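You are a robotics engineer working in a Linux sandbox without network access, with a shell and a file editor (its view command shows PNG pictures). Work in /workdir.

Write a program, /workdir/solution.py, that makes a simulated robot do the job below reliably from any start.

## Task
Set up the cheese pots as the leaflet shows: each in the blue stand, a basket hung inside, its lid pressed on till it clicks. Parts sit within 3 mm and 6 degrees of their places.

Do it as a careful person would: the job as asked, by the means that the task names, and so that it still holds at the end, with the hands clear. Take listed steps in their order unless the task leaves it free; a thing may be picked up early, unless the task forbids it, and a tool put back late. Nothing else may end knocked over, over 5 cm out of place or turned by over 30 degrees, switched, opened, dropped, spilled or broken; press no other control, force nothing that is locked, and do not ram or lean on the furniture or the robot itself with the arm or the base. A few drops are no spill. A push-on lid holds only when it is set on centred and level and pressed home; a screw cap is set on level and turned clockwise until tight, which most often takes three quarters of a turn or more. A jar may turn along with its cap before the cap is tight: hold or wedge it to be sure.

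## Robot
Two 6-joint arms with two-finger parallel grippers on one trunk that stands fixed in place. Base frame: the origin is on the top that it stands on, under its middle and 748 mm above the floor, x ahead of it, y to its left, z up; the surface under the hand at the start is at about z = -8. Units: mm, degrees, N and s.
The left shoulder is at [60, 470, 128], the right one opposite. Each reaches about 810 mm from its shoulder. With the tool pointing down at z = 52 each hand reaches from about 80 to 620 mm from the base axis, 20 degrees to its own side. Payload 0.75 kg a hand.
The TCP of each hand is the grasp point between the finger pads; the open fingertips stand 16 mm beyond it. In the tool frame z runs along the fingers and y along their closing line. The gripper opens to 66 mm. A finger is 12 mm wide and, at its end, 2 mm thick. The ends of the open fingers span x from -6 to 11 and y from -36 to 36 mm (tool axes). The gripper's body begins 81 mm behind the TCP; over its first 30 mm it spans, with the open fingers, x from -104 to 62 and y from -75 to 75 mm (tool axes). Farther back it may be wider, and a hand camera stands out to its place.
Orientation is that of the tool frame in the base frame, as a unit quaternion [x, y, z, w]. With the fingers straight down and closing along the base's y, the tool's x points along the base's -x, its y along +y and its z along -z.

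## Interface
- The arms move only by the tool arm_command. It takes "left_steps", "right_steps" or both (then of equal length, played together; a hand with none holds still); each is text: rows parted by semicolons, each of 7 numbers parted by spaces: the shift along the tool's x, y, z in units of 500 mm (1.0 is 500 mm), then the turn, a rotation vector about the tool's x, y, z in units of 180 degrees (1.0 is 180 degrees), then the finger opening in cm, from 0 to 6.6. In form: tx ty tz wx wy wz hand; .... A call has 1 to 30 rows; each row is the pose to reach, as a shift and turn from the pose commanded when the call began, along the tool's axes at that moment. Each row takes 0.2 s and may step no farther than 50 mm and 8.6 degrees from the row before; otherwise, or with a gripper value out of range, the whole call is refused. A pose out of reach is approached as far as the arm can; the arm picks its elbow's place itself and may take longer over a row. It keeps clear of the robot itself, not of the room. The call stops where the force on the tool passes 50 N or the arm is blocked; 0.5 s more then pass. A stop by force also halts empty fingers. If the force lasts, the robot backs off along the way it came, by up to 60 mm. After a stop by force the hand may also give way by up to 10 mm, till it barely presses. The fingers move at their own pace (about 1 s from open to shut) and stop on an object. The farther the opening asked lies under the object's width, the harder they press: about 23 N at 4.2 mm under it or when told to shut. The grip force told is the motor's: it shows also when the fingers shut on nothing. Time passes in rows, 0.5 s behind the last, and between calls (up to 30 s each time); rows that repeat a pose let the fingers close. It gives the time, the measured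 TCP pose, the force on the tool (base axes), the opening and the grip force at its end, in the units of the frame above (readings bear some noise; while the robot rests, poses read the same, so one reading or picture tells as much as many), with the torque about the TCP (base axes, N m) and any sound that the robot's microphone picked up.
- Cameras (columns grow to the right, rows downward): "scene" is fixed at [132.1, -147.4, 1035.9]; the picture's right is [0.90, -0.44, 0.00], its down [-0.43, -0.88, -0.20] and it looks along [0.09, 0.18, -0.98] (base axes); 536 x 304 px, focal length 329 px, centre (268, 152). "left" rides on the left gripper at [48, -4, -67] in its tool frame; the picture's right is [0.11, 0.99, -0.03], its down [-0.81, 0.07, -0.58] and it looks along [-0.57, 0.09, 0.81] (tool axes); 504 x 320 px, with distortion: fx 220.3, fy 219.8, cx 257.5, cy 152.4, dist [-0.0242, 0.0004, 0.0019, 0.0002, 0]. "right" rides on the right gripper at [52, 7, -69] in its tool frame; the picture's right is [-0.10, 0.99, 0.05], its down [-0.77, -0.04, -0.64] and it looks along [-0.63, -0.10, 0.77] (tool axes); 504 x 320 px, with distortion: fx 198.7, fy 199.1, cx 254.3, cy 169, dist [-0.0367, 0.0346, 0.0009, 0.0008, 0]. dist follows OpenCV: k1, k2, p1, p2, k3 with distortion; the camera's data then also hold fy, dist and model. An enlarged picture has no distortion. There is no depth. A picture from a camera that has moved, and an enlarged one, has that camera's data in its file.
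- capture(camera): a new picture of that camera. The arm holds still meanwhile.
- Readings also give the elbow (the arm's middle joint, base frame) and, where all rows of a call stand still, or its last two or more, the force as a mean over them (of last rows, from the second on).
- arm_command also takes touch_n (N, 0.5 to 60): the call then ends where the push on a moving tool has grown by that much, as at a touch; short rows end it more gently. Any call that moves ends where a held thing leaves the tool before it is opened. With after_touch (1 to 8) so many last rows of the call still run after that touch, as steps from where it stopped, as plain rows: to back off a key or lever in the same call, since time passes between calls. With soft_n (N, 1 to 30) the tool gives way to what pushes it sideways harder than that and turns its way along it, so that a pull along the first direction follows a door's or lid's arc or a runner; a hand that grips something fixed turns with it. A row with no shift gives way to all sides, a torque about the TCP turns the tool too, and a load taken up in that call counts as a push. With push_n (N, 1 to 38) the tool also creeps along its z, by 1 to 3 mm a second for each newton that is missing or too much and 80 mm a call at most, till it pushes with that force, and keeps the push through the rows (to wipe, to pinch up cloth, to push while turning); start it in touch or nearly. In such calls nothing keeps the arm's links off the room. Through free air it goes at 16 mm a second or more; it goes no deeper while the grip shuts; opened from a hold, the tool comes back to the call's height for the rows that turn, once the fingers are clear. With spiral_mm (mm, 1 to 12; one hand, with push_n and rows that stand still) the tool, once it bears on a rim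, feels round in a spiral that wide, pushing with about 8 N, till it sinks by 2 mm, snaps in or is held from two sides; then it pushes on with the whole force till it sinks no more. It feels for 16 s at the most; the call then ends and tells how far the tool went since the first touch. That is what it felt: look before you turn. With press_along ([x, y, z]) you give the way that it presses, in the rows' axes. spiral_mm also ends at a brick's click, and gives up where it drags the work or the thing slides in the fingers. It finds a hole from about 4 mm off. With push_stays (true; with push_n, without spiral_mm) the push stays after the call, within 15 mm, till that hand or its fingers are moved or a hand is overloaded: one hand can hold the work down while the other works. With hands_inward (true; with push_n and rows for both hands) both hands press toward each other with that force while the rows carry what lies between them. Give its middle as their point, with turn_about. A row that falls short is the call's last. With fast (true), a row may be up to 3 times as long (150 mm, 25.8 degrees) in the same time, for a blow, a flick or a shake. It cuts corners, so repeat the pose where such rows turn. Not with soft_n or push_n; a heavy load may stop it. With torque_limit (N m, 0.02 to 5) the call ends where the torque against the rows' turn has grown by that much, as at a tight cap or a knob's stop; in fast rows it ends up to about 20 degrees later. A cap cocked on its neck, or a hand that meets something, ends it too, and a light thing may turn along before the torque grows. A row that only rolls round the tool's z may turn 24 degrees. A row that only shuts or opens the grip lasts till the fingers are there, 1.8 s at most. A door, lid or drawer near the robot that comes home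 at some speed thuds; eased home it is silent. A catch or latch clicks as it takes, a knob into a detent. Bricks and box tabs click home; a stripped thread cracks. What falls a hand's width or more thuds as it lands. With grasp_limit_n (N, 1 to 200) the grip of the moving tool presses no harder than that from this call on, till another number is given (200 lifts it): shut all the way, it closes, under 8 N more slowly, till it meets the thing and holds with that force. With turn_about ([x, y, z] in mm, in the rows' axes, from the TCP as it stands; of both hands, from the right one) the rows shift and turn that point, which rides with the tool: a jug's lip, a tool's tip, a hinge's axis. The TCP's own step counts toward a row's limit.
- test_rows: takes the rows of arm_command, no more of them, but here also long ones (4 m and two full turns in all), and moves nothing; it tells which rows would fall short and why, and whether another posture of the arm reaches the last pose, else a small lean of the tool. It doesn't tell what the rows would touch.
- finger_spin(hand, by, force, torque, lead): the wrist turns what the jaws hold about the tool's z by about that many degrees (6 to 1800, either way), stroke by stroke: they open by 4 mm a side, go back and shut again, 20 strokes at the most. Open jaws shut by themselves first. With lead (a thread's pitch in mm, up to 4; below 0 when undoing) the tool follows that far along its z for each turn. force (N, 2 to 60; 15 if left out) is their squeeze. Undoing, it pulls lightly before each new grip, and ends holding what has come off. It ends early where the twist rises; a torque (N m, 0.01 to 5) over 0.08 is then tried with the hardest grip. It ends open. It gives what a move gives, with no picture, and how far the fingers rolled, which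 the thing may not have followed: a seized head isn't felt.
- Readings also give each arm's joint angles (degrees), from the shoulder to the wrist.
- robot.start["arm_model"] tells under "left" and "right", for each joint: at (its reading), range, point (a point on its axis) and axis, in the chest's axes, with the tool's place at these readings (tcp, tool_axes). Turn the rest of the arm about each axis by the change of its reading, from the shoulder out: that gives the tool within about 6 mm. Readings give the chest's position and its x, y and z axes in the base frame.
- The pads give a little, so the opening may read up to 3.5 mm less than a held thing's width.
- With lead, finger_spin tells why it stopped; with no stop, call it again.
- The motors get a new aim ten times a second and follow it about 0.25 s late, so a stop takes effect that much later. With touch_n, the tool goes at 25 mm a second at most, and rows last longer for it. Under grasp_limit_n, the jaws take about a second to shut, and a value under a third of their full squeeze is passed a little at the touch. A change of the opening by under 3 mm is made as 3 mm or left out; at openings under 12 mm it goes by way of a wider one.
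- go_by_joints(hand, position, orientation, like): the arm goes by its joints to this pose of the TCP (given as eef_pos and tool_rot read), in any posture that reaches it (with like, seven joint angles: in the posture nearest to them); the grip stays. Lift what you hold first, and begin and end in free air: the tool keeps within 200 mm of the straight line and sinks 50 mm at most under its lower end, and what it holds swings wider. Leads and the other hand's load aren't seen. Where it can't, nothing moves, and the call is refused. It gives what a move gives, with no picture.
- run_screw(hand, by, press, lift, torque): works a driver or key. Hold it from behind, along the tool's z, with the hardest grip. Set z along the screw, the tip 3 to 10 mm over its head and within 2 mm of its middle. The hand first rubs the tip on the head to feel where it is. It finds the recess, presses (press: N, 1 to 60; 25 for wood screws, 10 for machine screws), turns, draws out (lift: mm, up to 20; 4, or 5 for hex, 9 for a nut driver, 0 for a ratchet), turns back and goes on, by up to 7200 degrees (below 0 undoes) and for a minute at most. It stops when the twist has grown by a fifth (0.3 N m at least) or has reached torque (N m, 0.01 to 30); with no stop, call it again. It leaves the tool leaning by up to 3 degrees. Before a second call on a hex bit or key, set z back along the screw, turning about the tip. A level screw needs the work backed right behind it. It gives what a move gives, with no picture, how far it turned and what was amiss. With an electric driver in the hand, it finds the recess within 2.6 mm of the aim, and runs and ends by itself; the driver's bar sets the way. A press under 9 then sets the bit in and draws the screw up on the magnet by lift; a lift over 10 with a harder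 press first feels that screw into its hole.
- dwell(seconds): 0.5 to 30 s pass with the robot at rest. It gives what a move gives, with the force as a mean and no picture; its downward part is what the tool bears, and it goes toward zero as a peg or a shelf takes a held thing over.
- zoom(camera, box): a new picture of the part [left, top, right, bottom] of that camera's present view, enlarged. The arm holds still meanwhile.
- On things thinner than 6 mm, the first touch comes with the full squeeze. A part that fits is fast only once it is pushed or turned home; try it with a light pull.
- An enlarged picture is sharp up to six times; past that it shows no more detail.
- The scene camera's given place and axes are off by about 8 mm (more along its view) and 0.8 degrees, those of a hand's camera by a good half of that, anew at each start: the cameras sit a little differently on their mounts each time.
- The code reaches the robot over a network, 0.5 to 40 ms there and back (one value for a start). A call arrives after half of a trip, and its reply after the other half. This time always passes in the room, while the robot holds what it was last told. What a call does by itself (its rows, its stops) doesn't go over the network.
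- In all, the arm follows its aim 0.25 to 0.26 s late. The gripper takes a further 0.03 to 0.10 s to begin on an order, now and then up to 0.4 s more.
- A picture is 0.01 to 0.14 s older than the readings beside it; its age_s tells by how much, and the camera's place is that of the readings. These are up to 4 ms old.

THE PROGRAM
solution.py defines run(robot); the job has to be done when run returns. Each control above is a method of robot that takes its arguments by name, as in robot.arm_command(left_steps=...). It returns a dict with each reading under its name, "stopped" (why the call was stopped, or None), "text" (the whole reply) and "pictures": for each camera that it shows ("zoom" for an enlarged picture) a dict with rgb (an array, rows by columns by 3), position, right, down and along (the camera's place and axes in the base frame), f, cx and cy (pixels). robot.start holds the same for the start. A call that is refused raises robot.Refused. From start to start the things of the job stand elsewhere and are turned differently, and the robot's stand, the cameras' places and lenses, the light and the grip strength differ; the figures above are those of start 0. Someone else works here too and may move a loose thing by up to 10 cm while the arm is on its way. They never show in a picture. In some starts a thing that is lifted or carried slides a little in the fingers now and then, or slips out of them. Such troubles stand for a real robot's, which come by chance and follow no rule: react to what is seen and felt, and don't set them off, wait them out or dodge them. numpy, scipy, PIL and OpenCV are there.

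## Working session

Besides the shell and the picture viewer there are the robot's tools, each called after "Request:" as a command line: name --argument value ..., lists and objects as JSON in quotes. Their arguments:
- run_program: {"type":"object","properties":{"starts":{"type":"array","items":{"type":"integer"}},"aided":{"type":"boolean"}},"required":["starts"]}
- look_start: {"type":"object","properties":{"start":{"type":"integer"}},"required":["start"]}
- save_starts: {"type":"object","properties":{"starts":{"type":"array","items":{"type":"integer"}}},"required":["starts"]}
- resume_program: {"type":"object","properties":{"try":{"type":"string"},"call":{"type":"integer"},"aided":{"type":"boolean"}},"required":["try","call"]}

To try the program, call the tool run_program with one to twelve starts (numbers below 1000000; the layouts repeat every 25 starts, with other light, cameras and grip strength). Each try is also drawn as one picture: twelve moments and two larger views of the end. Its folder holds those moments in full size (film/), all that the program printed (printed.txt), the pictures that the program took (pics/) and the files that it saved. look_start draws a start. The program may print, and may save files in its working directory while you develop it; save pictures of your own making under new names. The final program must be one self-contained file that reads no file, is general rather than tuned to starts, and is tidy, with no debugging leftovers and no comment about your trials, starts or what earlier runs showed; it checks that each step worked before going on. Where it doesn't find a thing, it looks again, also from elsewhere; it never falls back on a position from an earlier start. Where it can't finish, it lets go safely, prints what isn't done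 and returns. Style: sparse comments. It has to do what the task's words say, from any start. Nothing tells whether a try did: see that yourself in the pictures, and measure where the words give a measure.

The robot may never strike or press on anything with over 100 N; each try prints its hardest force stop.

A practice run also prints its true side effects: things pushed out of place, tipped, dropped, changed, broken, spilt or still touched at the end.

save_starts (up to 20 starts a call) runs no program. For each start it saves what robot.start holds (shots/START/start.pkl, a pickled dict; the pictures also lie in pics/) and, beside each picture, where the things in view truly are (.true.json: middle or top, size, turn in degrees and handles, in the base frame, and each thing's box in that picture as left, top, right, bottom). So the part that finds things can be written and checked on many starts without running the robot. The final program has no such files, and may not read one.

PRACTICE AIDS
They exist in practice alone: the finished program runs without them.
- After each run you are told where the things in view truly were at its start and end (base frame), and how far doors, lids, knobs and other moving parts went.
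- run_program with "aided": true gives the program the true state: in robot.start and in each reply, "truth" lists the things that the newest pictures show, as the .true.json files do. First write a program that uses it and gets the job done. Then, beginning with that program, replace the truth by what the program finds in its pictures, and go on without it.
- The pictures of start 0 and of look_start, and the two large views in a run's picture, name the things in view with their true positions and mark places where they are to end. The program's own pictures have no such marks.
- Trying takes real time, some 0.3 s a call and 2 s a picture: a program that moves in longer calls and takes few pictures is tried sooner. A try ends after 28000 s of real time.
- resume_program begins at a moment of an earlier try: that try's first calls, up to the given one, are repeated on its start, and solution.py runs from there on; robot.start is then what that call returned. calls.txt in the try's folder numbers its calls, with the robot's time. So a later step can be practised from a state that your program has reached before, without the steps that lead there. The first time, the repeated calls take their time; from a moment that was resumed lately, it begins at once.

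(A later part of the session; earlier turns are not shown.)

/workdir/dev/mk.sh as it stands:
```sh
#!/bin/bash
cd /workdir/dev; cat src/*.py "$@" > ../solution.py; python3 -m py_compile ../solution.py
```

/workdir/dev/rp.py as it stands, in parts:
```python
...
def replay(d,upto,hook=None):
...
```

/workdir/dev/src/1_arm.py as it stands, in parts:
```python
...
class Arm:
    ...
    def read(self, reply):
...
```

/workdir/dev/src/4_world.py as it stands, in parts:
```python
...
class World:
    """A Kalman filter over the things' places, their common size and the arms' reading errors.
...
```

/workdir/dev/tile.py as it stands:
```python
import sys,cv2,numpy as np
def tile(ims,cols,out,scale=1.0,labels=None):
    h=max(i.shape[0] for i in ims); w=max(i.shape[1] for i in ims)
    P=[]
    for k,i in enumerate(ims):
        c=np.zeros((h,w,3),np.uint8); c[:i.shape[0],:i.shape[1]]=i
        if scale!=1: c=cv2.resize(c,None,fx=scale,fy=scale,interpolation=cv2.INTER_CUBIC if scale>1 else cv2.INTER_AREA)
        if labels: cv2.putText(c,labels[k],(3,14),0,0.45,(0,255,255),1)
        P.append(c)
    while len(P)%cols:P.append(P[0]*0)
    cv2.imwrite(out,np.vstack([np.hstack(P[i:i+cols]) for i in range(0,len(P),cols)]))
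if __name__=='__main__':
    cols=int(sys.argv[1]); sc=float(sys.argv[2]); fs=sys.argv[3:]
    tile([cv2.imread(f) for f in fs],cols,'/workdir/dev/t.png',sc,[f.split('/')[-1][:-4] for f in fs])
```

```bash
cd /workdir/dev; cat src/6_job.py; cat hooks.py x_drop.py rec.py rp.py rep.sh ed.py sh.py
```

```text
class Job:
    PARK = (0, 220, 220, 0)
    SURVEY = [(5, 240, 260, -15), (55, 240, 260, -15), (105, 240, 260, -15), (90, 240, 270, 20),
              (65, 260, 270, 22), (42, 260, 270, 20), (12, 240, 270, 15)]

    def __init__(self, robot):
        self.arms = [Arm(robot, name) for name in ("left", "right")]
        self.world = World(self.arms)
        self.planner = Planner(self.world, self.arms)
        self.active = self.arms[0]
        self.clues, self.searches = [], dict.fromkeys(PIECES, 0)
        self.clicked, self.redone = set(), set()

    def loose(self, kind, sure=True):
        return [body for body in self.world.bodies if body.kind == kind and not body.parent and body.sure == sure]

    def vacant(self, kind):
        return sorted(set(range(len(HOLES))) - {body.hole for body in self.world.bodies if body.kind == kind})

    def missing(self, kind):
        return len(self.loose(kind)) < len(self.vacant(kind))

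    def held(self, arm):
        return [body for body in self.world.bodies if body.parent is arm]

    def nearest(self, point):
        return min(self.arms, key=lambda arm: norm(point - arm.shoulder) - 60 * (arm is self.active))

    def forget(self, part):
        self.clues.append(self.world.centre(part))
        self.world.bodies = [body for body in self.world.bodies if body is not part]

    def travel(self, arm, pose):
        world = self.world
        if self.active is not arm:
            self.park()
        self.active = arm
        load = [np.pad(apply(inv(world.tool(arm)), world.shell(part)), ((0, 0), (0, 1))) for part in self.held(arm)]
        path = self.planner.path(arm, world.tool(arm, arm.goal), pose, load)
        arm.move(*(world.reading(arm, pose) for pose in path), pace=12 if load else 28)

    def park(self):
        self.travel(self.active, vantage(self.active, *self.PARK))

    def view(self, arm):
        return View(arm, arm.picture()["rgb"])

    def look(self, arm, target=None):
        """Takes a picture and learns from it; it is a setback if the target is not where it was."""
        world, view = self.world, self.view(arm)
        for part in self.held(arm):
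            world.loosen(part, [1, 0.1, 1.5, 0.2, 1.5, 0])
        snap(self, view)
        seen = world.observe(view)
        for part in set(self.held(arm)) - set(seen):
            world.follow(view, part, [5, 0.3, 8, 1, 8, 0])
        note(self, view)
        if target is world.stand and target not in seen and not world.follow(view, target, [5, 5, 0, 0, 0, 3]):
            target.sure = False
            raise Setback("the stand is not where it was")
        if target not in (None, world.stand, *seen) and target.share > 0.25:
            self.forget(target)
            raise Setback(f"the {target.kind} is not where it was")
        return view

    def peer(self, arm, point, *stance):
        self.travel(arm, self.planner.lookout(arm, point, *stance))
        return self.look(arm)

    def find_stand(self, arm, near, anew):
        views = []
        for stance in ((150, 230), (70, 170), (110, 260, 110), (110, 260, -110), (30, 260)):
            self.travel(arm, self.planner.lookout(arm, near, *stance))
            views.append(self.view(arm))
            if len(views) > 1 and self.world.find_stand(views, anew):
                self.world.admit(self.world.stand, 3)
                self.planner.vouch(self.world.stand)
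                return views
        raise Setback("the stand is not in sight")

    def survey(self):
        """Looks over the whole table with both hands, and maps it starting from the stand."""
        world, views = self.world, []
        for arm in self.arms:
            arm.move(raised(arm.pose, max(0, 200 - arm.pose[2, 3])), vantage(arm, *self.PARK))
        for arm in self.arms:
            for spot in self.SURVEY:
                arm.move(vantage(arm, *spot))
                views.append(self.view(arm))
            arm.camera.calibrate(views[-len(self.SURVEY):])
        spots = [(-score, pose[:3, 3]) for view in views
                 for score, pose in view.spot("stand", world.tool(view.arm, view.q), 1.0)]
        _, near = cheapest(spots + [(0, np.array([260.0, 0, 0]))])
        for arm in self.arms:
            views += self.find_stand(arm, near, anew=not world.bodies)
        for view in sorted(views, key=lambda view: -world.visible(view, world.stand)[1]):
            world.observe(view)
            note(self, view)
        for kind in PIECES:
            for part in sorted(self.loose(kind, sure=False), key=lambda body: -body.trust)[:len(HOLES)]:
                if part.trust > 1:
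                    self.planner.vouch(part)

    def inspect(self, kind, point):
        """Looks closely from three sides at what may be a part, and takes it in if it is one."""
        world, arm = self.world, self.nearest(point)
        dbg('INSPECT', kind, point)
        views = [self.peer(arm, point, *stance) for stance in ((0, 170, 100), (80, 150), (0, 170, -100))]
        world.bodies = [body for body in world.bodies if body.sure or world.beside(body, point) > 20]
        blobs = [blob for blob in world.blobs(views, kind) if norm((blob - point)[:2]) < 70]
        part = world.locate(views, kind, [*blobs, point][0])
        if part and not any(body.kind == kind and norm(world.centre(body) - world.centre(part)) < 15
                            for body in world.bodies if body.sure):
            world.admit(part, 3)
            self.planner.vouch(part)
            dbg('FOUND', kind, world.centre(part), world.pose(part)[:3, 2], 'true', truly(kind, world.centre(part)))

    def search(self, kind):
        """Looks for missing parts: first where one was last known, then all over the table."""
        world, tried = self.world, []
        stations = [(self.nearest(clue), clue, aside) for aside in (0, 130, -130) for clue in self.clues[::-1]]
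        stations += [(arm, np.array([x, arm.side * y, 0]), 90 * self.searches[kind]) for arm in self.arms for x, y in
                     ((200, 250), (-20, 200), (150, 20), (330, 0), (480, 120), (480, 330), (400, 520), (200, 520))]
        self.searches[kind] += 1
        for station in [None, *stations]:
            leads = []
            if station:
                view = self.peer(*station[:2], 110, 230, station[2])
                leads = [blob for blob in world.blobs([view], kind) if self.planner.overhang(blob[None], 0) < 100]
                dbg('blobs', kind, *leads)
                leads = [blob for blob in leads[:3] if world.locate([view], kind, blob)]
            for point in [world.centre(part) for part in self.loose(kind, sure=False)] + leads:
                if self.missing(kind) and sum(norm((point - old)[:2]) < 35 for old in tried) < 2:
                    tried.append(point)
                    self.inspect(kind, point)
            if not self.missing(kind):
                self.clues, self.searches[kind] = [], 0
                return

    def align(self, arm, target, aim, tolerance):
        """Settles where `aim()` wants the tool, looking at the target each time; gives what is left to go."""
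        for attempt in range(6):
            arm.settle(self.world.reading(arm, aim()), 0.7 if attempt else 0.85)
            self.look(arm, target)
            pose = aim()
            miss = apply(pose, PINCH) - apply(self.world.tool(arm), PINCH)
            dbg('align', attempt, miss @ rz(bearing(pose[:3, 1]) - np.pi / 2), 'read', (self.world.reading(arm, pose) - arm.pose)[:3, 3])
            if abs(miss @ pose[:3, 1]) < tolerance * (1 + 0.1 * attempt) and norm(miss[:2]) < 2.5:
                break
        arm.rebase()
        return miss

    def pick(self, part, hold):
        world, arm, kind = self.world, hold.arm, part.kind
        start, pose = world.centre(part), world.pose(part)
        top = start[2] + abs(pose[2, 2]) * world.scale * HEIGHT[kind] / 2 + 20 * norm(pose[:2, 2])
        depth = top + 15 - apply(hold.pose, PINCH)[2]
        width = 2 * world.scale * RADIUS[kind]
        self.clues = [start]
        self.travel(arm, raised(hold.pose, depth + 35))
        self.look(arm, part)
        miss = self.align(arm, part, lambda: frame(world.centre(part) - start + depth * UP) @ hold.pose,
                          np.clip((arm.OPEN - width) / 4, 0.5, 1.5))
        arm.shift(miss - depth * UP, 5)
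        dbg('down', (inv(world.tool(arm)) @ frame(world.centre(part) - start) @ hold.pose)[:3, 3], arm.force)
        arm.shut()
        dbg('grip', arm.width, width)
        if not 2 * world.scale * PIECES[kind][0][0][0] - 5 < arm.width < width + 4:
            self.forget(part)
            raise Setback(f"missed the {kind}")
        tool = world.tool(arm)
        pushed = tool[:3, 1] * ((apply(tool, PINCH) - world.centre(part)) @ tool[:3, 1])
        world.put(part, frame(pushed) @ squared(world.pose(part), hold.yaw), [1.5, 0.7, 1.5, 1, 2, 0], arm)
        arm.shift(UP * 30, 6)
        self.look(arm, None)
        dbg('held', world.state[part.slot], part.support, arm.width)

    def holding(self, part, pose):
        """The tool pose that holds the part at a pose."""
        return pose @ inv(self.world.pose(part)) @ self.world.tool(part.parent)

    def set_down(self, part):
        world, planner, arm = self.world, self.planner, part.parent
        _, pose = planner.berth(part, arm, self.holding(part, np.eye(4)), planner.clearings(part))
        if pose is None:
            raise Setback(f"no room to set the {part.kind} down")
        dbg('SETDOWN', pose[:3, 3], pose[:3, 2], arm.inverse(self.holding(part, pose)) / DEG)
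        self.travel(arm, self.holding(part, raised(pose, 35)))
        self.look(arm)
        miss = self.align(arm, None, lambda: self.holding(part, raised(pose, 14)), 3)
        arm.shift(miss - 15 * UP, 3)
        dbg('lowest', world.shell(part)[:, 2].min(), arm.force)
        world.rest(part, pose if pose[2, 2] < 0.7 else frame(pose[:3, 3] * [1, 1, 0]))
        part.shunted = True
        arm.release()
        arm.shift(UP * 60, 7)

    def shunt(self, part):
        """Moves a part to a better spot, or first a neighbour that hems it in."""
        world = self.world
        options = [(*self.planner.shunt(part), part)]
        for body in world.bodies if options[0][0] > 40 else ():
            if body in self.loose(body.kind) and body not in (part, world.stand) and not body.shunted:
                if (gap := world.beside(body, world.centre(part))) < 65:
                    cost, hold = self.planner.shunt(body)
                    options.append((cost + 35 + gap / 5, hold, body))
        cost, hold, body = cheapest(options)
        dbg('SHUNT', body.kind, world.centre(body), [option[0] for option in options], hold and (hold.arm.name, hold.arm.inverse(hold.pose) / DEG, hold.pose[:3, 2]))
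        if hold is None:
            self.forget(part)
            raise Setback(f"no way to take hold of the {part.kind}")
        self.pick(body, hold)
        self.set_down(body)

    def insert(self, part, hole, yaw):
        world, arm, kind = self.world, part.parent, part.kind

        def brink(above=0):
            tops = [apply(world.pose(body), UP * world.scale * HEIGHT[body.kind]) for body in world.stack(hole)]
            middle = world.hole(hole, BRINK[kind])
            return frame([*np.mean(tops or [middle], axis=0)[:2], middle[2] + above], rz(yaw))

        self.travel(arm, self.holding(part, brink(24)))
        self.look(arm, world.stand)
        dbg('held', world.state[part.slot], part.support, arm.width)
        arm.clicked = False
        for _ in range(4):
            miss = self.align(arm, world.stand, lambda: self.holding(part, brink(8)), 0.8)
            arm.shift(miss - 20 * UP, 3)
            dbg('entry', (world.place(part) - brink()[:3, 3]) @ rz(yaw), arm.force)
            if world.place(part)[2] < brink(-5)[2, 3] or arm.force[2] < 3.5:
                break
            dbg('BLOCKED', (world.place(part) - brink()[:3, 3]) @ rz(yaw), arm.force)
            arm.shift(UP * 20, 6)
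            self.look(arm)
        else:
            raise Setback(f"the {kind} does not go in")
        arm.shift(-UP * (world.scale * (BRINK[kind] - SEAT[kind]) - 9), 4)
        dbg('in', (world.place(part) - world.hole(hole, SEAT[kind])) @ rz(yaw), arm.force)
        self.seat(part, hole)
        arm.release()
        arm.shift(UP * 60, 7)
        if kind == "lid" and arm.clicked:
            self.clicked.add(hole)
        self.check(arm, [part])

    def seat(self, part, hole):
        world = self.world
        part.hole = hole
        world.put(part, frame(world.hole(hole, SEAT[part.kind] + 1)), [0.8, 0.8, 1, 1.5, 1.5, 0], world.stand)
        world.loosen(world.stand, [0.5, 0.5, 0, 0, 0, 0.3])

    def check(self, arm, parts):
        """Makes sure that parts sit in their places, looking from elsewhere if need be."""
        world = self.world
        for stance in (None, (60, 170), (20, 180, 90), (20, 180, -90)):
            if stance:
                point = world.centre(parts[0])
                self.peer(self.nearest(point), point, *stance)
            else:
                self.look(arm, world.stand)
            for part in parts: dbg('placed', part.kind, world.state[part.slot], part.support)
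            parts = [part for part in parts if part.share < 0.3 or part.support < 0.65
                     or norm(world.state[part.slot[:3]]) > 3 or norm(world.state[part.slot[3:]]) > 4.5]
            if not parts:
                return
        for part in parts:
            self.forget(part)
        raise Setback(f"a {parts[0].kind} does not sit right")

    def press_home(self, lid):
        """Presses the middle of a lid with the shut fingertips."""
        world, planner = self.world, self.planner
        start = world.centre(lid)
        top = start + UP * (world.scale * HEIGHT["lid"] / 2 + 6)
        _, arm, pose = cheapest((hold.cost + extra + 3 * (arm is not self.active), arm, hold.pose) for arm in self.arms
                                for hold, extra in zip(planner.holds(arm, top, world.stack(lid.hole)), planner.AWKWARD))
        self.travel(arm, raised(pose, 30))
        self.look(arm, world.stand)
        arm.shut()
        miss = self.align(arm, None, lambda: frame(world.centre(lid) - start + 10 * UP) @ pose, 2.5)
        arm.clicked, lid.pressed = False, True
        try:
            arm.shift(miss - 12 * UP, 3)
            arm.press()
        finally:
            self.clicked |= {lid.hole} if arm.clicked else set()
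        arm.shift(UP * 40, 8)
        arm.release()
        dbg('pressed', arm.clicked)
        if not arm.clicked and lid.hole not in self.redone:
            self.redone.add(lid.hole)
            self.forget(lid)
            raise Setback("a lid did not click")
        self.seat(lid, lid.hole)
        self.check(arm, [lid])

    def free_hand(self):
        """After a setback: sets down what is still held, and lifts the hand clear."""
        arm = self.active
        for part in self.held(arm):
            if arm.width < 25:
                self.forget(part)
        if arm.opening < arm.OPEN and arm.width > 25 and not self.held(arm):
            arm.release()
        if arm.pose[2, 3] < 140:
            arm.shift(UP * 35, 6)
        if self.world.bodies and not self.world.stand.sure:
            self.find_stand(arm, self.world.place(self.world.stand), anew=True)
        for part in self.held(arm):
            self.look(arm)
            self.set_down(part)
        if arm.opening < arm.OPEN:
            arm.release()

    def advance(self, kind):
        """Brings one more part of a kind to its place, or a step nearer to it."""
        world, holes = self.world, self.vacant(kind)
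        parts = sorted(self.loose(kind), key=lambda part: -part.trust)[:len(holes)]
        fallen = [part for part in parts if world.pose(part)[2, 2] < 0.7]
        if fallen:
            return self.shunt(fallen[0])
        move = min(self.planner.moves(parts, holes), key=lambda move: (
            world.place(move.part)[2] < 5, move.cost > Planner.RELAY and move.cost,
            move.hold.arm is not self.active, -move.hold.pose[2, 2]))
        dbg('MOVE', kind, move.cost, world.place(move.part), move.hole, move.hold.arm.name, -lean(-move.hold.pose[:3, 2], move.hold.yaw) / DEG, (move.hold.yaw - bearing(world.place(move.part) - move.hold.arm.shoulder)) / DEG)
        if move.hole is None:
            return self.shunt(move.part)
        self.pick(move.part, move.hold)
        self.insert(move.part, move.hole, move.yaw)

    def step(self):
        """Does what is due next; gives False once nothing more can be done."""
        world = self.world
        if not world.bodies:
            self.survey()
        for kind in PIECES:
            if self.missing(kind) and not self.searches[kind]:
                self.search(kind)
        lids = [body for body in world.bodies if body.kind == "lid" and body.parent is world.stand]
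        for lid in lids:
            if lid.hole not in self.clicked and not lid.pressed:
                self.press_home(lid)
        for kind in filter(self.vacant, PIECES):
            if self.loose(kind):
                self.advance(kind)
            elif self.searches[kind] < 2:
                self.search(kind)
            else:
                return False
            return True
        self.travel(self.active, self.planner.lookout(self.active, world.place(world.stand), 70, 190))
        for lid in lids:
            self.seat(lid, lid.hole)
        self.check(self.active, lids)
        return False

    def run(self):
        setbacks, upset, busy = 0, False, True
        for count in range(60):
            try:
                if upset:
                    self.free_hand()
                    upset = False
                busy = busy and setbacks < 16 and count < 55 and self.step()
                if not busy:
                    self.park()
                    break
            except Setback as setback:
                print("Setback:", setback)
                dbg('SETBACK', setback)
                setbacks, upset = setbacks + 1, True
        undone = [f"{len(self.vacant(kind))} {kind}(s) not in place" for kind in filter(self.vacant, PIECES)]
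        if len(self.clicked) < len(HOLES):
            undone.append(f"{len(HOLES) - len(self.clicked)} lid(s) not heard to click")
        print("Not done: " + ", ".join(undone) if undone else "Done: all pots are set up.")
        dbg('END', undone)


def run(robot):
    Job(robot).run()

def snap(job,view):
    W=job.world; _SNAP.setdefault('looks',{})[len(_REC)]=dict(arm=view.arm.name,mount=view.camera.mount.copy(),cast=view.camera.cast,before=_pic(W,view))
def _pic(W,view): return dict(scale=W.scale,tool=W.tool(view.arm,view.q),bodies=[(b.kind,W.pose(b),b.support,b.share,b.trust,type(b.parent).__name__) for b in W.bodies],pix=[(b.kind,view.camera.project(apply(inv(W.tool(view.arm,view.q))@W.pose(b),W.scale*W.visible(view,b)[0][:,:3])).astype(np.float32)) for b in W.bodies])
def note(job,view):
    W=job.world
    if len(_REC) in _SNAP.get('looks',{}): _SNAP['looks'][len(_REC)]['after']=_pic(W,view)
    dbg('  look',view.arm.name[0],'%.3f %.1f'%tuple(W.state[:2]),W.state[W.play[view.arm]].round(1),' '.join('%s%s%d/%d'%(b.kind[0],{'Arm':'^','Body':'_'}.get(type(b.parent).__name__,''),b.support*100,b.share*10) for b in W.bodies if b.support))
def truly(kind,p):
    T=[t for t in ROBOT.truth or [] if t['name'].split()[-1]==kind]
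    t=T and min(T,key=lambda t:norm(np.array(t['centre'][:2])-p[:2]))
    return t and (t['centre'],t['tilt'])

# dev only: lets go of parts in mid carry to practise the recovery
_insert=Job.insert
def _dropping(self,part,hole,yaw):
    if not hasattr(self,'rng'): self.rng=np.random.default_rng(int(abs(ROBOT.start['left_eef_pos'][0])*10+abs(ROBOT.start['left_ft_force'][0])*1000)); self.n=dict.fromkeys(PIECES,0)
    self.n[part.kind]+=1
    if self.n[part.kind] not in DROPS[part.kind]: return _insert(self,part,hole,yaw)
    W,arm,r=self.world,part.parent,self.rng
    a,b=W.place(part),W.hole(hole,BRINK[part.kind]+24); p=a+(b-a)*r.uniform(.1,.9); p[2]=max(b[2],75)
    tilt=r.uniform(15,40)*DEG
    for t in (tilt,-tilt,0):
        T=self.holding(part,frame(p,rz(bearing(p-arm.shoulder))@ry(-t)))
        if arm.reaches(T): break
    self.travel(arm,T); arm.grip(66,14); arm.shift(UP*15,8); arm.shut(); dbg('DROP',part.kind,p,t/DEG)
    raise Setback('test drop')
Job.insert=_dropping
DROPS=dict(pot=(1,4),basket=(1,4),lid=(1,4))


# ---- development recorder (not part of the final program)
import pickle as _pickle, traceback as _tb
np.set_printoptions(precision=2,suppress=True,linewidth=220)
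_REC=[]; _LOG=[]; _SNAP={}
def dbg(*a): _LOG.append('[%d] '%len(_REC)+' '.join(('%.2f'%x if isinstance(x,float) else str(x)) for x in a))
class _Rec:
    def __init__(s,robot): s._r=robot; s.start=robot.start; s.Refused=robot.Refused; s.truth=robot.start.get('truth')
    def __getattr__(s,n):
        def call(**k):
            r=getattr(s._r,n)(**k); s.truth=r.get('truth') or s.truth
            _REC.append((n,k,{**r,'pictures':{c:{a:b for a,b in p.items() if a!='rgb'} for c,p in r['pictures'].items()}}))
            odd={a:b for a,b in r.items() if b and not a.startswith(('left_','right_','chest','left joints','right joints')) and a not in('text','clock','truth','pictures','taken','stops so far')}
            if odd: dbg('REPLY',odd)
            return r
        return call
_run=run
def run(robot):
    global ROBOT
    ROBOT=_Rec(robot)
    try: _run(ROBOT)
    except Exception: dbg(_tb.format_exc()); print(_tb.format_exc()[-600:]); raise
    finally:
        _pickle.dump(({**robot.start,'pictures':{}},_REC,_SNAP),open('rec.pkl','wb')); open('dbg.txt','w').write('\n'.join(_LOG)+'\n')
# deterministic replay of the current src against a recorded run: replay(dir, upto) -> Job (stops before call upto+1)
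from off import *
import off
class Halt(BaseException): pass
class Replay:
    class Refused(Exception): pass
    def __init__(s,d,upto):
        s.start,s.rec,s.snap=pickle.load(open(d+'/rec.pkl','rb')); s.i=0; s.upto=upto; s.truth=None
        s.files={n:sorted(glob.glob(f'{d}/pics/*_{n}.png'),key=lambda f:int(os.path.basename(f).split('_')[0]))[1:] for n in('left','right')}
    def __getattr__(s,n):
        if n.startswith('__'): raise AttributeError(n)
        def call(**k):
            if s.i>=min(s.upto,len(s.rec)): raise Halt
            m,a,r=s.rec[s.i]; s.i+=1
            if m!=n or set(a)!=set(k): print('DIVERGED at',s.i); raise Halt
            if n=='capture':
                if not s.files[k['camera']]: print('NO PICS at',s.i); raise Halt
                r={**r,'pictures':{k['camera']:{**r['pictures'][k['camera']],'rgb':rgb_of(s.files[k['camera']].pop(0))}}}
            s.truth=r.get('truth') or s.truth
            return r
        return call
def replay(d,upto,hook=None):
    d=glob.glob('/workdir/runs/'+d)[0]; R=Replay(d,upto); keep=off.dbg
    off.snap=off.note=off.truly=off.dbg=lambda *a:None
    job=Job(R); job.R=R; job.views={}
    v0=job.view
    def view(arm):
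        v=v0(arm); v.call=R.i; v.rgb=np.uint8(np.round(np.exp(v.image)-25)); v.truth=R.truth; job.views[R.i]=v; return v
    job.view=view
    if hook: hook(job)
    try: job.run()
    except Halt: pass
    off.dbg=keep; del job.view
    return job
#!/bin/bash
for d in $(ls -dv /workdir/runs/$1_*); do echo "== $(basename $d) moves $(grep -c MOVE $d/dbg.txt) snaps $(grep -c "'snap'" $d/dbg.txt) aligns $(grep -c ' align' $d/dbg.txt)"; grep -E "REPLY|BLOCKED|SETBACK|INSPECT|FOUND|SHUNT|SETDOWN|DROP|END \['|MOVE.*None|Error|placed.* 0\.[0-6].$|path gap (-|[0-7]\.)" $d/dbg.txt | grep -v -E "'heard': 'snap'}|REPLY \{'stop" | tr -s ' ' | cut -c1-${2:-150} | head -${3:-14}; done
def sub(p,*pairs):
    p='/workdir/dev/'+p; s=open(p).read()
    for a,b in zip(pairs[::2],pairs[1::2]):
        assert a in s,(p,a); s=s.replace(a,b)
    open(p,'w').write(s)
def span(p,a,b,new):
    p='/workdir/dev/'+p; s=open(p).read(); i=s.index(a); j=s.index(b,i) if b else len(s); open(p,'w').write(s[:i]+new+s[j:])
# sh.py RUN COLS SCALE call... : pictures with the outlines as fitted (suffix b: before the fit, r: raw)
from off import *
d=glob.glob('../runs/'+sys.argv[1])[0]; cols=int(sys.argv[2]); k=float(sys.argv[3]); R=Fake(d); F={}
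files={n:sorted(glob.glob(f'{d}/pics/*_{n}.png'),key=lambda f:int(os.path.basename(f).split('_')[0]))[1:] for n in('left','right')}
for i,(n,a,r) in enumerate(R.rec):
    if n=='capture' and files.get(a['camera']): F[i+1]=files[a['camera']].pop(0)
ims=[];lab=[]
for c in sys.argv[4:]:
  t=c.rstrip('br'); cs=[i for i in F if int(t.split('-')[0])<=i<=int(t.split('-')[-1])]
  for n in cs:
    im=cv2.resize(cv2.imread(F[n]),None,fx=k,fy=k,interpolation=cv2.INTER_CUBIC); L=R.snap.get('looks',{}).get(n,{}); L=L.get('before' if c[-1]=='b' else 'after')
    if L and c[-1]!='r':
        for kind,U in L['pix']:
            for u in U: cv2.circle(im,tuple(int(round(a)) for a in (u+.5)*k-.5),1,COL[kind],-1)
    ims.append(im); lab.append(str(n))
print(len(F),'pictures'); tile(ims,cols,'t.png',1,lab)
```

```bash
cd /workdir/dev; ./mk.sh hooks.py rec.py; cat off.py; grep -E "REPLY|BLOCKED|SETBACK|INSPECT|FOUND|SHUNT|SETDOWN|DROP|END|MOVE" ../runs/022_start1/dbg.txt | tr -s ' ' | cut -c1-170 | head -120
```

```text
# offline replay helpers
import glob,pickle,json,sys,os,time
for f in sorted(glob.glob('/workdir/dev/src/*.py')): exec(compile(open(f).read(),f,'exec'))
from tile import tile
np.set_printoptions(precision=2,suppress=True,linewidth=220)
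def dbg(*a): print(*a)
def rgb_of(f): return cv2.imread(f)[...,::-1].copy()
class Fake:
    def __init__(s,d):
        s.d=d; s.start,s.rec,s.snap=pickle.load(open(d+'/rec.pkl','rb'))
    def capture(s,camera): return {'pictures':{camera:{**json.load(open(f'{s.d}/pics/000_{camera}.json')),'rgb':rgb_of(f'{s.d}/pics/000_{camera}.png')}}}
def load(d,lo=0,hi=10**9):
    R=Fake(d); arms={n:Arm(R,n) for n in('left','right')}; views=[]
    files={n:sorted(glob.glob(f'{d}/pics/*_{n}.png'),key=lambda f:int(os.path.basename(f).split('_')[0]))[1:] for n in arms}
    for i,(n,k,r) in enumerate(R.rec):
        if 'left_eef_pos' in r:
            for a in arms.values(): a.read(r)
        if n=='capture' and k['camera'] in arms and files[k['camera']]:
            f=files[k['camera']].pop(0)
            assert norm(json.load(open(f[:-3]+'json'))['position']-r['pictures'][k['camera']]['position'])<.3,f
            if lo<=i+1<=hi:
                rgb=rgb_of(f); v=View(arms[k['camera']],rgb); v.rgb=rgb; v.call=i+1; v.truth=r.get('truth'); v.file=f; views.append(v)
    return R,list(arms.values()),views
def things(T): return [(t['name'].split()[-1],np.array(t['centre'][:2]),t) for t in T or [] if t['name'].split()[-1] in RADIUS]

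COL=dict(stand=(0,255,255),pot=(255,0,0),basket=(0,0,255),lid=(255,0,255))
def draw(W,v,bodies=None,k=2,sup=None):
    im=cv2.resize(v.rgb[...,::-1],None,fx=k,fy=k,interpolation=cv2.INTER_CUBIC); T=inv(W.tool(v.arm,v.q))
    for b in bodies or W.bodies:
        e,share=W.visible(v,b)
        if not len(e): continue
        U=v.camera.project(apply(T@W.pose(b),W.scale*e[:,:3]))
        for u in U: cv2.circle(im,tuple(int(round(a)) for a in (u+.5)*k-.5),1,COL[b.kind],-1)
        if sup and b in sup: cv2.putText(im,'%.2f'%sup[b],tuple(int(a) for a in U.mean(0)*k),0,.7,(0,0,0),2)
    return im
def crop(W,v,b,size=260):
    e,share=W.visible(v,b)
    if len(e)<5: return None
    M=inv(W.tool(v.arm,v.q))@W.pose(b); U,n=v.camera.trace(apply(M,W.scale*e[:,:3]),e[:,3:6]@M[:3,:3].T)
    px,nn,noise,_,_=W.linearise(v,{b:e}); off,st=v.edges(px,nn); hit=((st>.06)&(abs(off)<2*noise[:,None])).any(1)
    c=(U.max(0)+U.min(0))/2; k=size/(np.ptp(U,axis=0).max()*1.2+4)
    im=cv2.warpAffine(v.rgb[...,::-1],np.c_[k*np.eye(2),size/2-k*c],(size,size),flags=cv2.INTER_CUBIC)
    for u,h in zip((U-c)*k+size/2,hit): cv2.circle(im,tuple(int(round(a)) for a in u),1,(255,255,0) if h else (0,0,255),-1)
    return im
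[41] INSPECT basket [133.85 149.23 24.85]
[48] FOUND basket [135.4 155.28 24.86] [0. 0. 1.] true ([136.0, 152.0, 18.0], 0)
[48] MOVE pot 0.00 [203.73 336.38 0. ] 3 left 0.00 0.00
[60] DROP pot [223.78 193.51 75. ] 22.84
[60] SETBACK test drop
[65] INSPECT pot [255. 141. 28.]
[73] INSPECT pot [399. 657. 12.]
[82] INSPECT pot [237. 189. 12.]
[92] INSPECT pot [216. 168. 12.]
[102] INSPECT pot [249. 150. 28.]
[125] INSPECT pot [ 459. -405. 28.]
[135] INSPECT pot [228. 231. 28.]
[142] FOUND pot [219.91 199.23 73.7 ] [ 0.02 0.01 -1. ] true ([220.0, 200.0, 75.0], 0)
[142] INSPECT basket [135.31 150.15 24.88]
[148] FOUND basket [136. 151.5 24.88] [0. 0. 1.] true ([136.0, 152.0, 18.0], 0)
[150] INSPECT basket [219. 225. 12.]
[158] INSPECT basket [216. 219. 12.]
[166] INSPECT basket [ 444. -219. 12.]
[176] INSPECT basket [564. -81. 12.]
[190] INSPECT basket [417. 657. 12.]
[209] INSPECT basket [564. -63. 12.]
[221] SHUNT pot [218.67 199.45 77.37] [np.float64(35.03669487015332)] ('right', array([76.68, 55.19, 51.66, 0. , 27.6 , 0. ]), array([ 0.16, 0.69, -0.7 ]))
[232] SETDOWN [131.5 -40.12 28.88] [-0.73 -0.68 0. ] [ 73.39 54.68 59.77 20.68 102.67 28.65]
[240] SHUNT pot [108.94 -61.19 28.88] [np.float64(7.821307199627207)] ('right', array([105.26, 24.69, 121.09, -87.86, 44.07, 134.91]), array([ 0.57, 0.55, -0.61]))
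[245] SETBACK the pot is not where it was
[248] INSPECT pot [111. -57. 28.]
[254] FOUND pot [107.23 -57.23 27.83] [ 0.73 0.69 -0.03] true ([108.0, -55.0, 21.0], 91)
[254] SHUNT pot [107.23 -57.23 27.83] [np.float64(7.9394871196777235)] ('right', array([ 73.47, 56.13, 55.06, 19. , 103.32, 28.68]), array([-0.46, -0.43, -0.77]))
[262] SETDOWN [110. -60. -1.] [0. 0. 1.] [103.18 23.58 118.68 -83.89 43.14 128.4 ]
[273] MOVE pot 0.00 [ 282.42 -248.91 0. ] 0 right 0.00 0.00
[293] MOVE pot 0.00 [ 356.63 -340.22 0. ] 1 right 0.00 0.00
[311] MOVE pot 0.00 [ 248.91 -362.78 0. ] 2 right 0.00 0.00
[323] DROP pot [ 266.19 -290.49 75. ] 18.37
[323] SETBACK test drop
[328] INSPECT pot [ 324. -240. 28.]
[334] FOUND pot [ 322.87 -239.67 28.94] [ 0.72 0.69 -0.03] true ([323.0, -237.0, 22.0], 90)
[334] SHUNT pot [ 322.87 -239.67 28.94] [np.float64(6.92722612894878)] ('right', array([ 41.28, 48.07, 69.86, 0. , 101. , 0. ]), array([-0.47, -0.41, -0.78]))
[342] SETDOWN [110. 60. -1.] [0. 0. 1.] [ 69.53 38.9 90.85 72.06 43.2 -107.25]
[351] MOVE pot 0.00 [111.99 -62.97 0. ] 2 left 0.00 0.00
[375] MOVE pot 0.00 [110. 60. 0.] 3 left 0.00 0.00
[393] MOVE basket 2.22 [476.8 34.43 0. ] 0 left 15.00 0.00
[405] DROP basket [413.76 6.5 95.95] 19.83
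[405] SETBACK test drop
[407] MOVE basket 0.00 [396.42 158.43 0. ] 2 left 0.00 0.00
[429] MOVE basket 0.00 [135.85 150.6 0. ] 3 left 0.00 0.00
[447] INSPECT basket [223.04 213.9 24.92]
[453] FOUND basket [223.96 214.41 24.92] [0. 0. 1.] true ([224.0, 215.0, 18.0], 0)
[455] INSPECT basket [255. -39. 80.]
[467] INSPECT basket [492. -3. 28.]
[473] FOUND basket [507.84 -35.82 26.32] [ 0.89 -0.45 0.03] true ([510.0, -35.0, 16.0], 82)
[473] SHUNT lid [484.87 -81.06 10.72] [np.float64(57.36874368443826), np.float64(42.79908536270331)] ('right', array([42.46, 57.46, 46.16, -0. , 68.88, 0. ]), array([ 0.1
[482] SETDOWN [109.88 58.22 5.14] [0.02 0.17 0.98] [84.59 56.3 47.18 0.08 80.18 -0.08]
[491] SHUNT basket [509.34 -37.9 23.61] [np.float64(38.5176401918689)] ('left', array([-53.23, 60.88, 45.87, 22.88, 40.58, -37.65]), array([ 0.53, -0.29, -0.79]))
[501] SETDOWN [ 67.32 174.14 25.22] [ 0.4 -0.92 0. ] [-96.87 3.88 135.62 48.48 19.31 -71.6 ]
[510] SHUNT basket [ 77.29 151.29 25.22] [np.float64(6.336650609255198)] ('left', array([-79.82, 48.05, 73.97, -9.64, 102.02, -11.59]), array([-0.28, 0.65, -0.71]))
[512] SETBACK the basket is not where it was
[515] INSPECT basket [ 78. 147. 12.]
[521] FOUND basket [ 75.14 155. 23.34] [ 0.41 -0.9 0.14] true ([75.0, 155.0, 16.0], 82)
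[521] SHUNT basket [ 75.14 155. 23.34] [np.float64(5.63345986748267)] ('left', array([-79.86, 46.93, 75.64, -9.87, 101. , -11.88]), array([-0.29, 0.64, -0.71]))
[529] SETDOWN [110. -60. -0.5] [0. 0. 1.] [-78.68 32.51 92.35 -37.79 24.81 56.25]
[530] REPLY {'stopped': 'stopped in row 7 (left hand): the held thing left the tool; the commanded pose is now the measured one', 'stopped in row 7 (left hand)': 'the hel
[530] SETBACK stopped in row 7 (left hand): the held thing left the tool; the commanded pose is now the measured one
[532] SETDOWN [110. -60. -0.5] [0. 0. 1.] [-78.68 32.51 92.35 -37.79 24.82 56.25]
[543] MOVE basket 0.60 [223.29 214.02 0. ] 0 left 8.00 0.00
[553] REPLY {'heard': 'thud'}
[555] DROP basket [232.84 87.93 96.01] 17.75
[555] SETBACK test drop
[559] INSPECT basket [225.96 104.81 24.92]
[565] FOUND basket [226.59 105.69 24.92] [0. 0. 1.] true ([227.0, 107.0, 18.0], 0)
[565] INSPECT basket [567. -78. 12.]
[575] INSPECT basket [ 63.84 173.08 24.93]
[581] FOUND basket [ 65.2 173.74 24.93] [0. 0. 1.] true ([64.0, 173.0, 18.0], 0)
[581] MOVE basket 0.60 [ 65.2 173.74 0. ] 0 left 8.00 0.00
[600] MOVE basket 2.22 [225.83 105.23 0. ] 1 right 15.00 0.00
[624] MOVE lid 2.08 [ 468.64 -231.36 0. ] 1 right 8.00 0.00
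[636] DROP lid [ 368.96 -120.1 105.99] 34.10
[636] SETBACK test drop
[641] INSPECT lid [ 398.21 -238.57 10.72]
[647] FOUND lid [ 400.93 -240.58 12.86] [ 0.01 -0.01 -1. ] true ([402.0, -238.0, 4.0], 180)
[647] SHUNT lid [ 400.93 -240.58 12.86] [np.float64(40.01253731359187)] ('right', array([ 43.21, 53.53, 61.82, -18.4 , 97.87, -27.77]), array([-0.17, -0.59, -0.79]))
[655] SETDOWN [ 72.83 -97.69 29.62] [0.68 0.73 0. ] [110.15 21.52 126.03 -88.18 44.85 137.24]
[666] SHUNT lid [ 80.14 -89.86 29.62] [np.float64(8.753793368038036)] ('right', array([77.02, 46.96, 71. , 17.82, 95.36, 26.36]), array([-0.42, -0.45, -0.79]))
[675] SETDOWN [110.95 -61.49 5.14] [-0.09 0.15 0.98] [ 66.5 25.2 115.51 72.1 36.7 -116.26]
[684] MOVE lid 1.38 [111.5 63.11 0. ] 0 right 0.00 0.00
[711] REPLY {'heard': 'snap'}
[716] MOVE lid 1.38 [107.39 -55.39 0. ] 1 right 0.00 0.00
[742] REPLY {'heard': 'snap'}
[747] MOVE lid 2.54 [504.02 144.29 0. ] 2 left 0.00 0.00
[758] REPLY {'heard': 'thud'}
[760] DROP lid [482.16 126.8 106.01] 15.70
[760] SETBACK test drop
[765] INSPECT lid [523.8 94.94 10.72]
[771] FOUND lid [521.47 95.97 15. ] [ 0.1 -0.04 -0.99] true ([524.0, 97.0, 4.0], 0)
[771] SHUNT lid [521.47 95.97 15. ] [np.float64(39.68076852473845)] ('left', array([ -45.37, 44.3 , 86.58, 88.53, 18.18, -103.81]), array([ 0.72, -0.29, -0.63]))
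[781] SETDOWN [87.18 82.3 29.62] [-0.68 0.73 0. ] [-76.67 48.42 69.76 -18.81 97.38 -26.05]
[792] SHUNT lid [79.86 90.14 29.62] [np.float64(8.102279579282463)] ('left', array([-110.32, 21.66, 126.09, 88.28, 45.06, -137.75]), array([ 0.54, -0.58, -0.61]))
[801] SETDOWN [139.74 28.24 5.14] [0.03 0.17 0.98] [-83.4 57.83 49.31 7.93 100.75 15.89]
[810] MOVE lid 1.38 [436.26 245.93 0. ] 2 left 0.00 0.00
[826] BLOCKED [ 3.07 -0.26 -0.7 ] [ 4.5 -7.4 7.8]
[846] REPLY {'heard': 'snap'}
[851] MOVE lid 1.38 [139.74 28.24 0. ] 3 left 0.00 0.00
[864] BLOCKED [3.7 0.86 1.52] [ 1. 1. 15.2]
[869] BLOCKED [ 1.89 -0.53 1.13] [ 1. -1. 14.]
[874] BLOCKED [2.47 0.9 1.17] [ 0.7 0.8 16.6]
[879] BLOCKED [ 2.74 -0.28 1.17] [-0.2 0.6 16. ]
[881] SETBACK the lid does not go in
[883] SETDOWN [110. 60. 0.] [0. 0. 1.] [-83.26 31.75 91.57 0.47 55.39 -0.11]
[891] MOVE lid 1.38 [110. 60. 0.] 3 left 0.00 0.00
[904] BLOCKED [2.51 0.44 1.07] [-0.5 0.3 15.3]
[909] BLOCKED [ 2.25 -0.03 1.16] [ 0. 0.1 14.5]
[914] BLOCKED [2.53 0.26 0.85] [ 0.3 1. 16.2]
[921] BLOCKED [3.25 0.13 0.84] [ 0.1 0.5 16.4]
[923] SETBACK the lid does not go in
[925] SETDOWN [109.83 61.77 5.14] [ 0.02 -0.17 0.98] [-83.38 36.47 83.18 0.66 67.84 -0.2 ]
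[933] MOVE lid 1.38 [109.83 61.77 0. ] 3 left 0.00 0.00
[946] BLOCKED [ 2.83 -0.39 1. ] [ 1. -0.3 15.5]
[951] BLOCKED [1.87 0.48 0.85] [ 0.7 -0.5 13.3]
[956] BLOCKED [3.86 0.8 0.93] [ 0.3 0.1 14.9]
[961] BLOCKED [ 4.21 -0.42 1.11] [ 0.3 1. 15.3]
[963] SETBACK the lid does not go in
```

```bash
cd /workdir/dev; OMP_NUM_THREADS=1 python3 sh.py 022_start1 3 1.3 642-647r 766-771r
```

```text
413 pictures
```

View /workdir/dev/t.png

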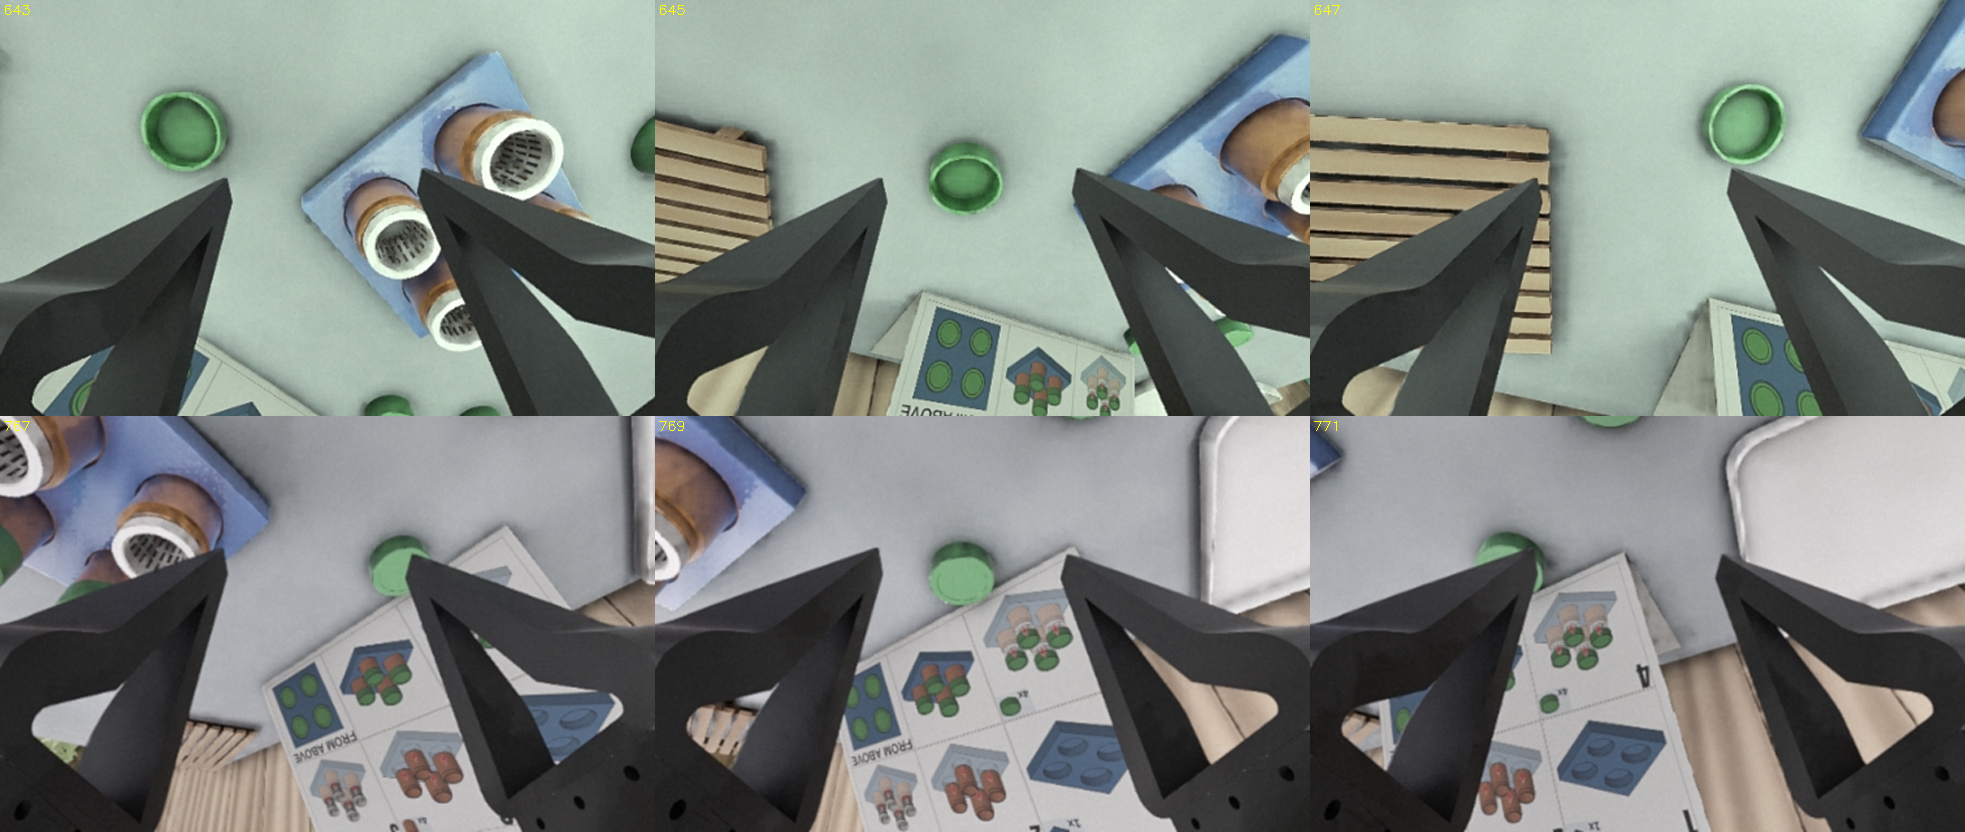

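```bash
cd /workdir/dev; mkdir -p ds; cat > mkds.py <<'E'
# dumps the state at each World.locate call of a recorded run into ds/
from rp import *
import copy
def slim(v):
    return dict(arm=v.arm,q=v.q,opening=v.opening,rgb=v.rgb,call=v.call,truth=v.truth)
for run in sys.argv[1:]:
    def hook(job):
        def locate(self,views,kind,point):
            keep=[a.robot for a in job.arms]
            for a in job.arms: a.robot=None
            n=len(glob.glob(f'ds/{run}_{job.R.i}_*'))
            pickle.dump((self,[slim(v) for v in views],kind,point,job.planner.ground),open(f'ds/{run}_{job.R.i}_{len(views)}_{n}.pkl','wb'))
            for a,r in zip(job.arms,keep): a.robot=r
            return L0(self,views,kind,point)
        World.locate=locate
    L0=World.locate
    j=replay(run,10**6,hook); World.locate=L0; print(run,j.R.i,flush=True)
E
export OMP_NUM_THREADS=1; (timeout 570 python3 mkds.py 022_start1 022_start3 > a.log 2>&1 &) ; timeout 570 python3 mkds.py 022_start2 022_start4; cat a.log; ls ds | wc -l; du -sh ds
```

```text
DIVERGED at 53
022_start2 53
DIVERGED at 57
022_start4 57
DIVERGED at 58
022_start1 58
2
9.8M	ds
```

```bash
cd /workdir/dev; python3 - <<'E'
s=open('mkds.py').read()
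s=s.replace("for run in sys.argv[1:]:\n    def hook(job):\n","if sys.argv[1]=='drop': exec(open('x_drop.py').read(),off.__dict__); del sys.argv[1]\nfor run in sys.argv[1:]:\n    def hook(job):\n        off.ROBOT=job.R\n")
open('mkds.py','w').write(s)
E
pkill -f mkds; rm ds/*; export OMP_NUM_THREADS=1; (timeout 570 python3 mkds.py drop 022_start1 022_start3 > a.log 2>&1 &) ; timeout 570 python3 mkds.py drop 022_start2 022_start4; cat a.log; ls ds | wc -l; du -sh ds
```

```text
114
3.1G	dsbash:  5362 Killed                     timeout 570 python3 mkds.py drop 022_start2 022_start4
```

```bash
cd /workdir/dev; export OMP_NUM_THREADS=1; grep -l INSPECT ../runs/02[01]_*/dbg.txt; timeout 570 python3 mkds.py $(grep -l INSPECT ../runs/02[01]_*/dbg.txt | cut -d/ -f3); cat a.log; ls ds | tr '\n' ' '; du -sh ds; df -h /workdir | tail -1
```

```text
../runs/020_start5/dbg.txt
../runs/020_start8/dbg.txt
../runs/021_start12/dbg.txt
../runs/021_start15/dbg.txt
../runs/021_start20/dbg.txt
../runs/021_start22/dbg.txt
../runs/021_start23/dbg.txt
../runs/021_start24/dbg.txt
Setback: the pot is not where it was
DIVERGED at 234
020_start5 234
DIVERGED at 222
020_start8 222
Setback: the lid is not where it was
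DIVERGED at 229
021_start12 229
Setback: the pot is not where it was
DIVERGED at 133
021_start15 133
DIVERGED at 223
021_start20 223
DIVERGED at 254
021_start22 254
Setback: the pot is not where it was
Setback: the pot is not where it was
DIVERGED at 205
021_start23 205
Setback: the pot is not where it was
DIVERGED at 239
021_start24 239
020_start5_116_3_0.pkl 020_start8_106_3_0.pkl 021_start12_212_3_0.pkl 021_start15_48_1_0.pkl 021_start15_55_3_0.pkl 021_start15_81_1_0.pkl 021_start15_87_3_0.pkl 021_start20_47_3_0.pkl 021_start22_58_3_0.pkl 021_start23_50_3_0.pkl 021_start23_57_1_0.pkl 021_start23_57_1_1.pkl 021_start23_63_3_0.pkl 021_start24_95_3_0.pkl 022_start1_100_1_0.pkl 022_start1_102_1_0.pkl 022_start1_108_3_0.pkl 022_start1_110_1_0.pkl 022_start1_110_1_1.pkl 022_start1_112_1_0.pkl 022_start1_120_1_0.pkl 022_start1_122_1_0.pkl 022_start1_125_1_0.pkl 022_start1_131_3_0.pkl 022_start1_135_1_0.pkl 022_start1_142_3_0.pkl 022_start1_148_3_0.pkl 022_start1_150_1_0.pkl 022_start1_150_1_1.pkl 022_start1_150_1_2.pkl 022_start1_156_3_0.pkl 022_start1_158_1_0.pkl 022_start1_164_3_0.pkl 022_start1_166_1_0.pkl 022_start1_166_1_1.pkl 022_start1_166_1_2.pkl 022_start1_173_3_0.pkl 022_start1_176_1_0.pkl 022_start1_176_1_1.pkl 022_start1_176_1_2.pkl 022_start1_183_3_0.pkl 022_start1_186_1_0.pkl 022_start1_186_1_1.pkl 022_start1_186_1_2.pkl 022_start1_188_1_0.pkl 022_start1_188_1_1.pkl 022_start1_188_1_2.pkl 022_start1_190_1_0.pkl 022_start1_196_3_0.pkl 022_start1_198_1_0.pkl 022_start1_201_1_0.pkl 022_start1_201_1_1.pkl 022_start1_201_1_2.pkl 022_start1_205_1_0.pkl 022_start1_207_1_0.pkl 022_start1_207_1_1.pkl 022_start1_207_1_2.pkl 022_start1_209_1_0.pkl 022_start1_209_1_1.pkl 022_start1_209_1_2.pkl 022_start1_215_3_0.pkl 022_start1_217_1_0.pkl 022_start1_217_1_1.pkl 022_start1_217_1_2.pkl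 022_start1_219_1_0.pkl 022_start1_219_1_1.pkl 022_start1_221_1_0.pkl 022_start1_221_1_1.pkl 022_start1_248_1_0.pkl 022_start1_254_3_0.pkl 022_start1_328_1_0.pkl 022_start1_328_1_1.pkl 022_start1_334_3_0.pkl 022_start1_453_3_0.pkl 022_start1_455_1_0.pkl 022_start1_455_1_1.pkl 022_start1_455_1_2.pkl 022_start1_462_3_0.pkl 022_start1_465_1_0.pkl 022_start1_467_1_0.pkl 022_start1_467_1_1.pkl 022_start1_467_1_2.pkl 022_start1_473_3_0.pkl 022_start1_48_3_0.pkl 022_start1_515_1_0.pkl 022_start1_515_1_1.pkl 022_start1_515_1_2.pkl 022_start1_521_3_0.pkl 022_start1_65_1_0.pkl 022_start1_71_3_0.pkl 022_start1_73_1_0.pkl 022_start1_73_1_1.pkl 022_start1_79_3_0.pkl 022_start1_82_1_0.pkl 022_start1_88_3_0.pkl 022_start1_90_1_0.pkl 022_start1_92_1_0.pkl 022_start1_92_1_1.pkl 022_start1_98_3_0.pkl 022_start2_130_1_0.pkl 022_start2_136_3_0.pkl 022_start2_138_1_0.pkl 022_start2_144_3_0.pkl 022_start2_146_1_0.pkl 022_start2_148_1_0.pkl 022_start2_150_1_0.pkl 022_start2_152_1_0.pkl 022_start2_154_1_0.pkl 022_start2_156_1_0.pkl 022_start2_158_1_0.pkl 022_start2_162_1_0.pkl 022_start2_162_1_1.pkl 022_start2_169_3_0.pkl 022_start2_172_1_0.pkl 022_start2_179_1_0.pkl 022_start2_179_1_1.pkl 022_start2_179_1_2.pkl 022_start2_185_3_0.pkl 022_start2_189_1_0.pkl 022_start2_189_1_1.pkl 022_start2_196_3_0.pkl 022_start2_250_1_0.pkl 022_start2_256_3_0.pkl 022_start2_275_1_0.pkl 022_start2_281_3_0.pkl 022_start2_378_1_0.pkl 022_start2_378_1_1.pkl 022_start2_378_1_2.pkl 022_start2_384_3_0.pkl 022_start2_396_1_0.pkl 022_start2_396_1_1.pkl 022_start2_396_1_2.pkl 022_start2_402_3_0.pkl 022_start2_478_1_0.pkl 022_start2_478_1_1.pkl 022_start2_478_1_2.pkl 022_start2_484_3_0.pkl 022_start2_539_1_0.pkl 022_start2_539_1_1.pkl 022_start2_545_3_0.pkl 022_start2_60_1_0.pkl 022_start2_666_1_0.pkl 022_start2_666_1_1.pkl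 022_start2_66_3_0.pkl 022_start2_672_3_0.pkl 4.5G	ds
/dev/vda        252G  7.4G   74G  10% /
```

```bash
cd /workdir/dev; pgrep -af mkds; free -g | head -2; ls -laS ds | head -4; ls -laS ds | tail -2
```

```text
               total        used        free      shared  buff/cache   available
Mem:               3           0           3           0           0           3
total 4694824
-rw-r--r-- 1 agent agent 94737481 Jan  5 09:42 022_start1_521_3_0.pkl
-rw-r--r-- 1 agent agent 91808878 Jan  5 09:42 022_start1_515_1_2.pkl
-rw-r--r-- 1 agent agent 91484830 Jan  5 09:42 022_start1_515_1_1.pkl
drwxr-xr-x 2 agent agent    12288 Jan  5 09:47 .
drwxr-xr-x 5 agent agent     4096 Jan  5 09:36 ..
```

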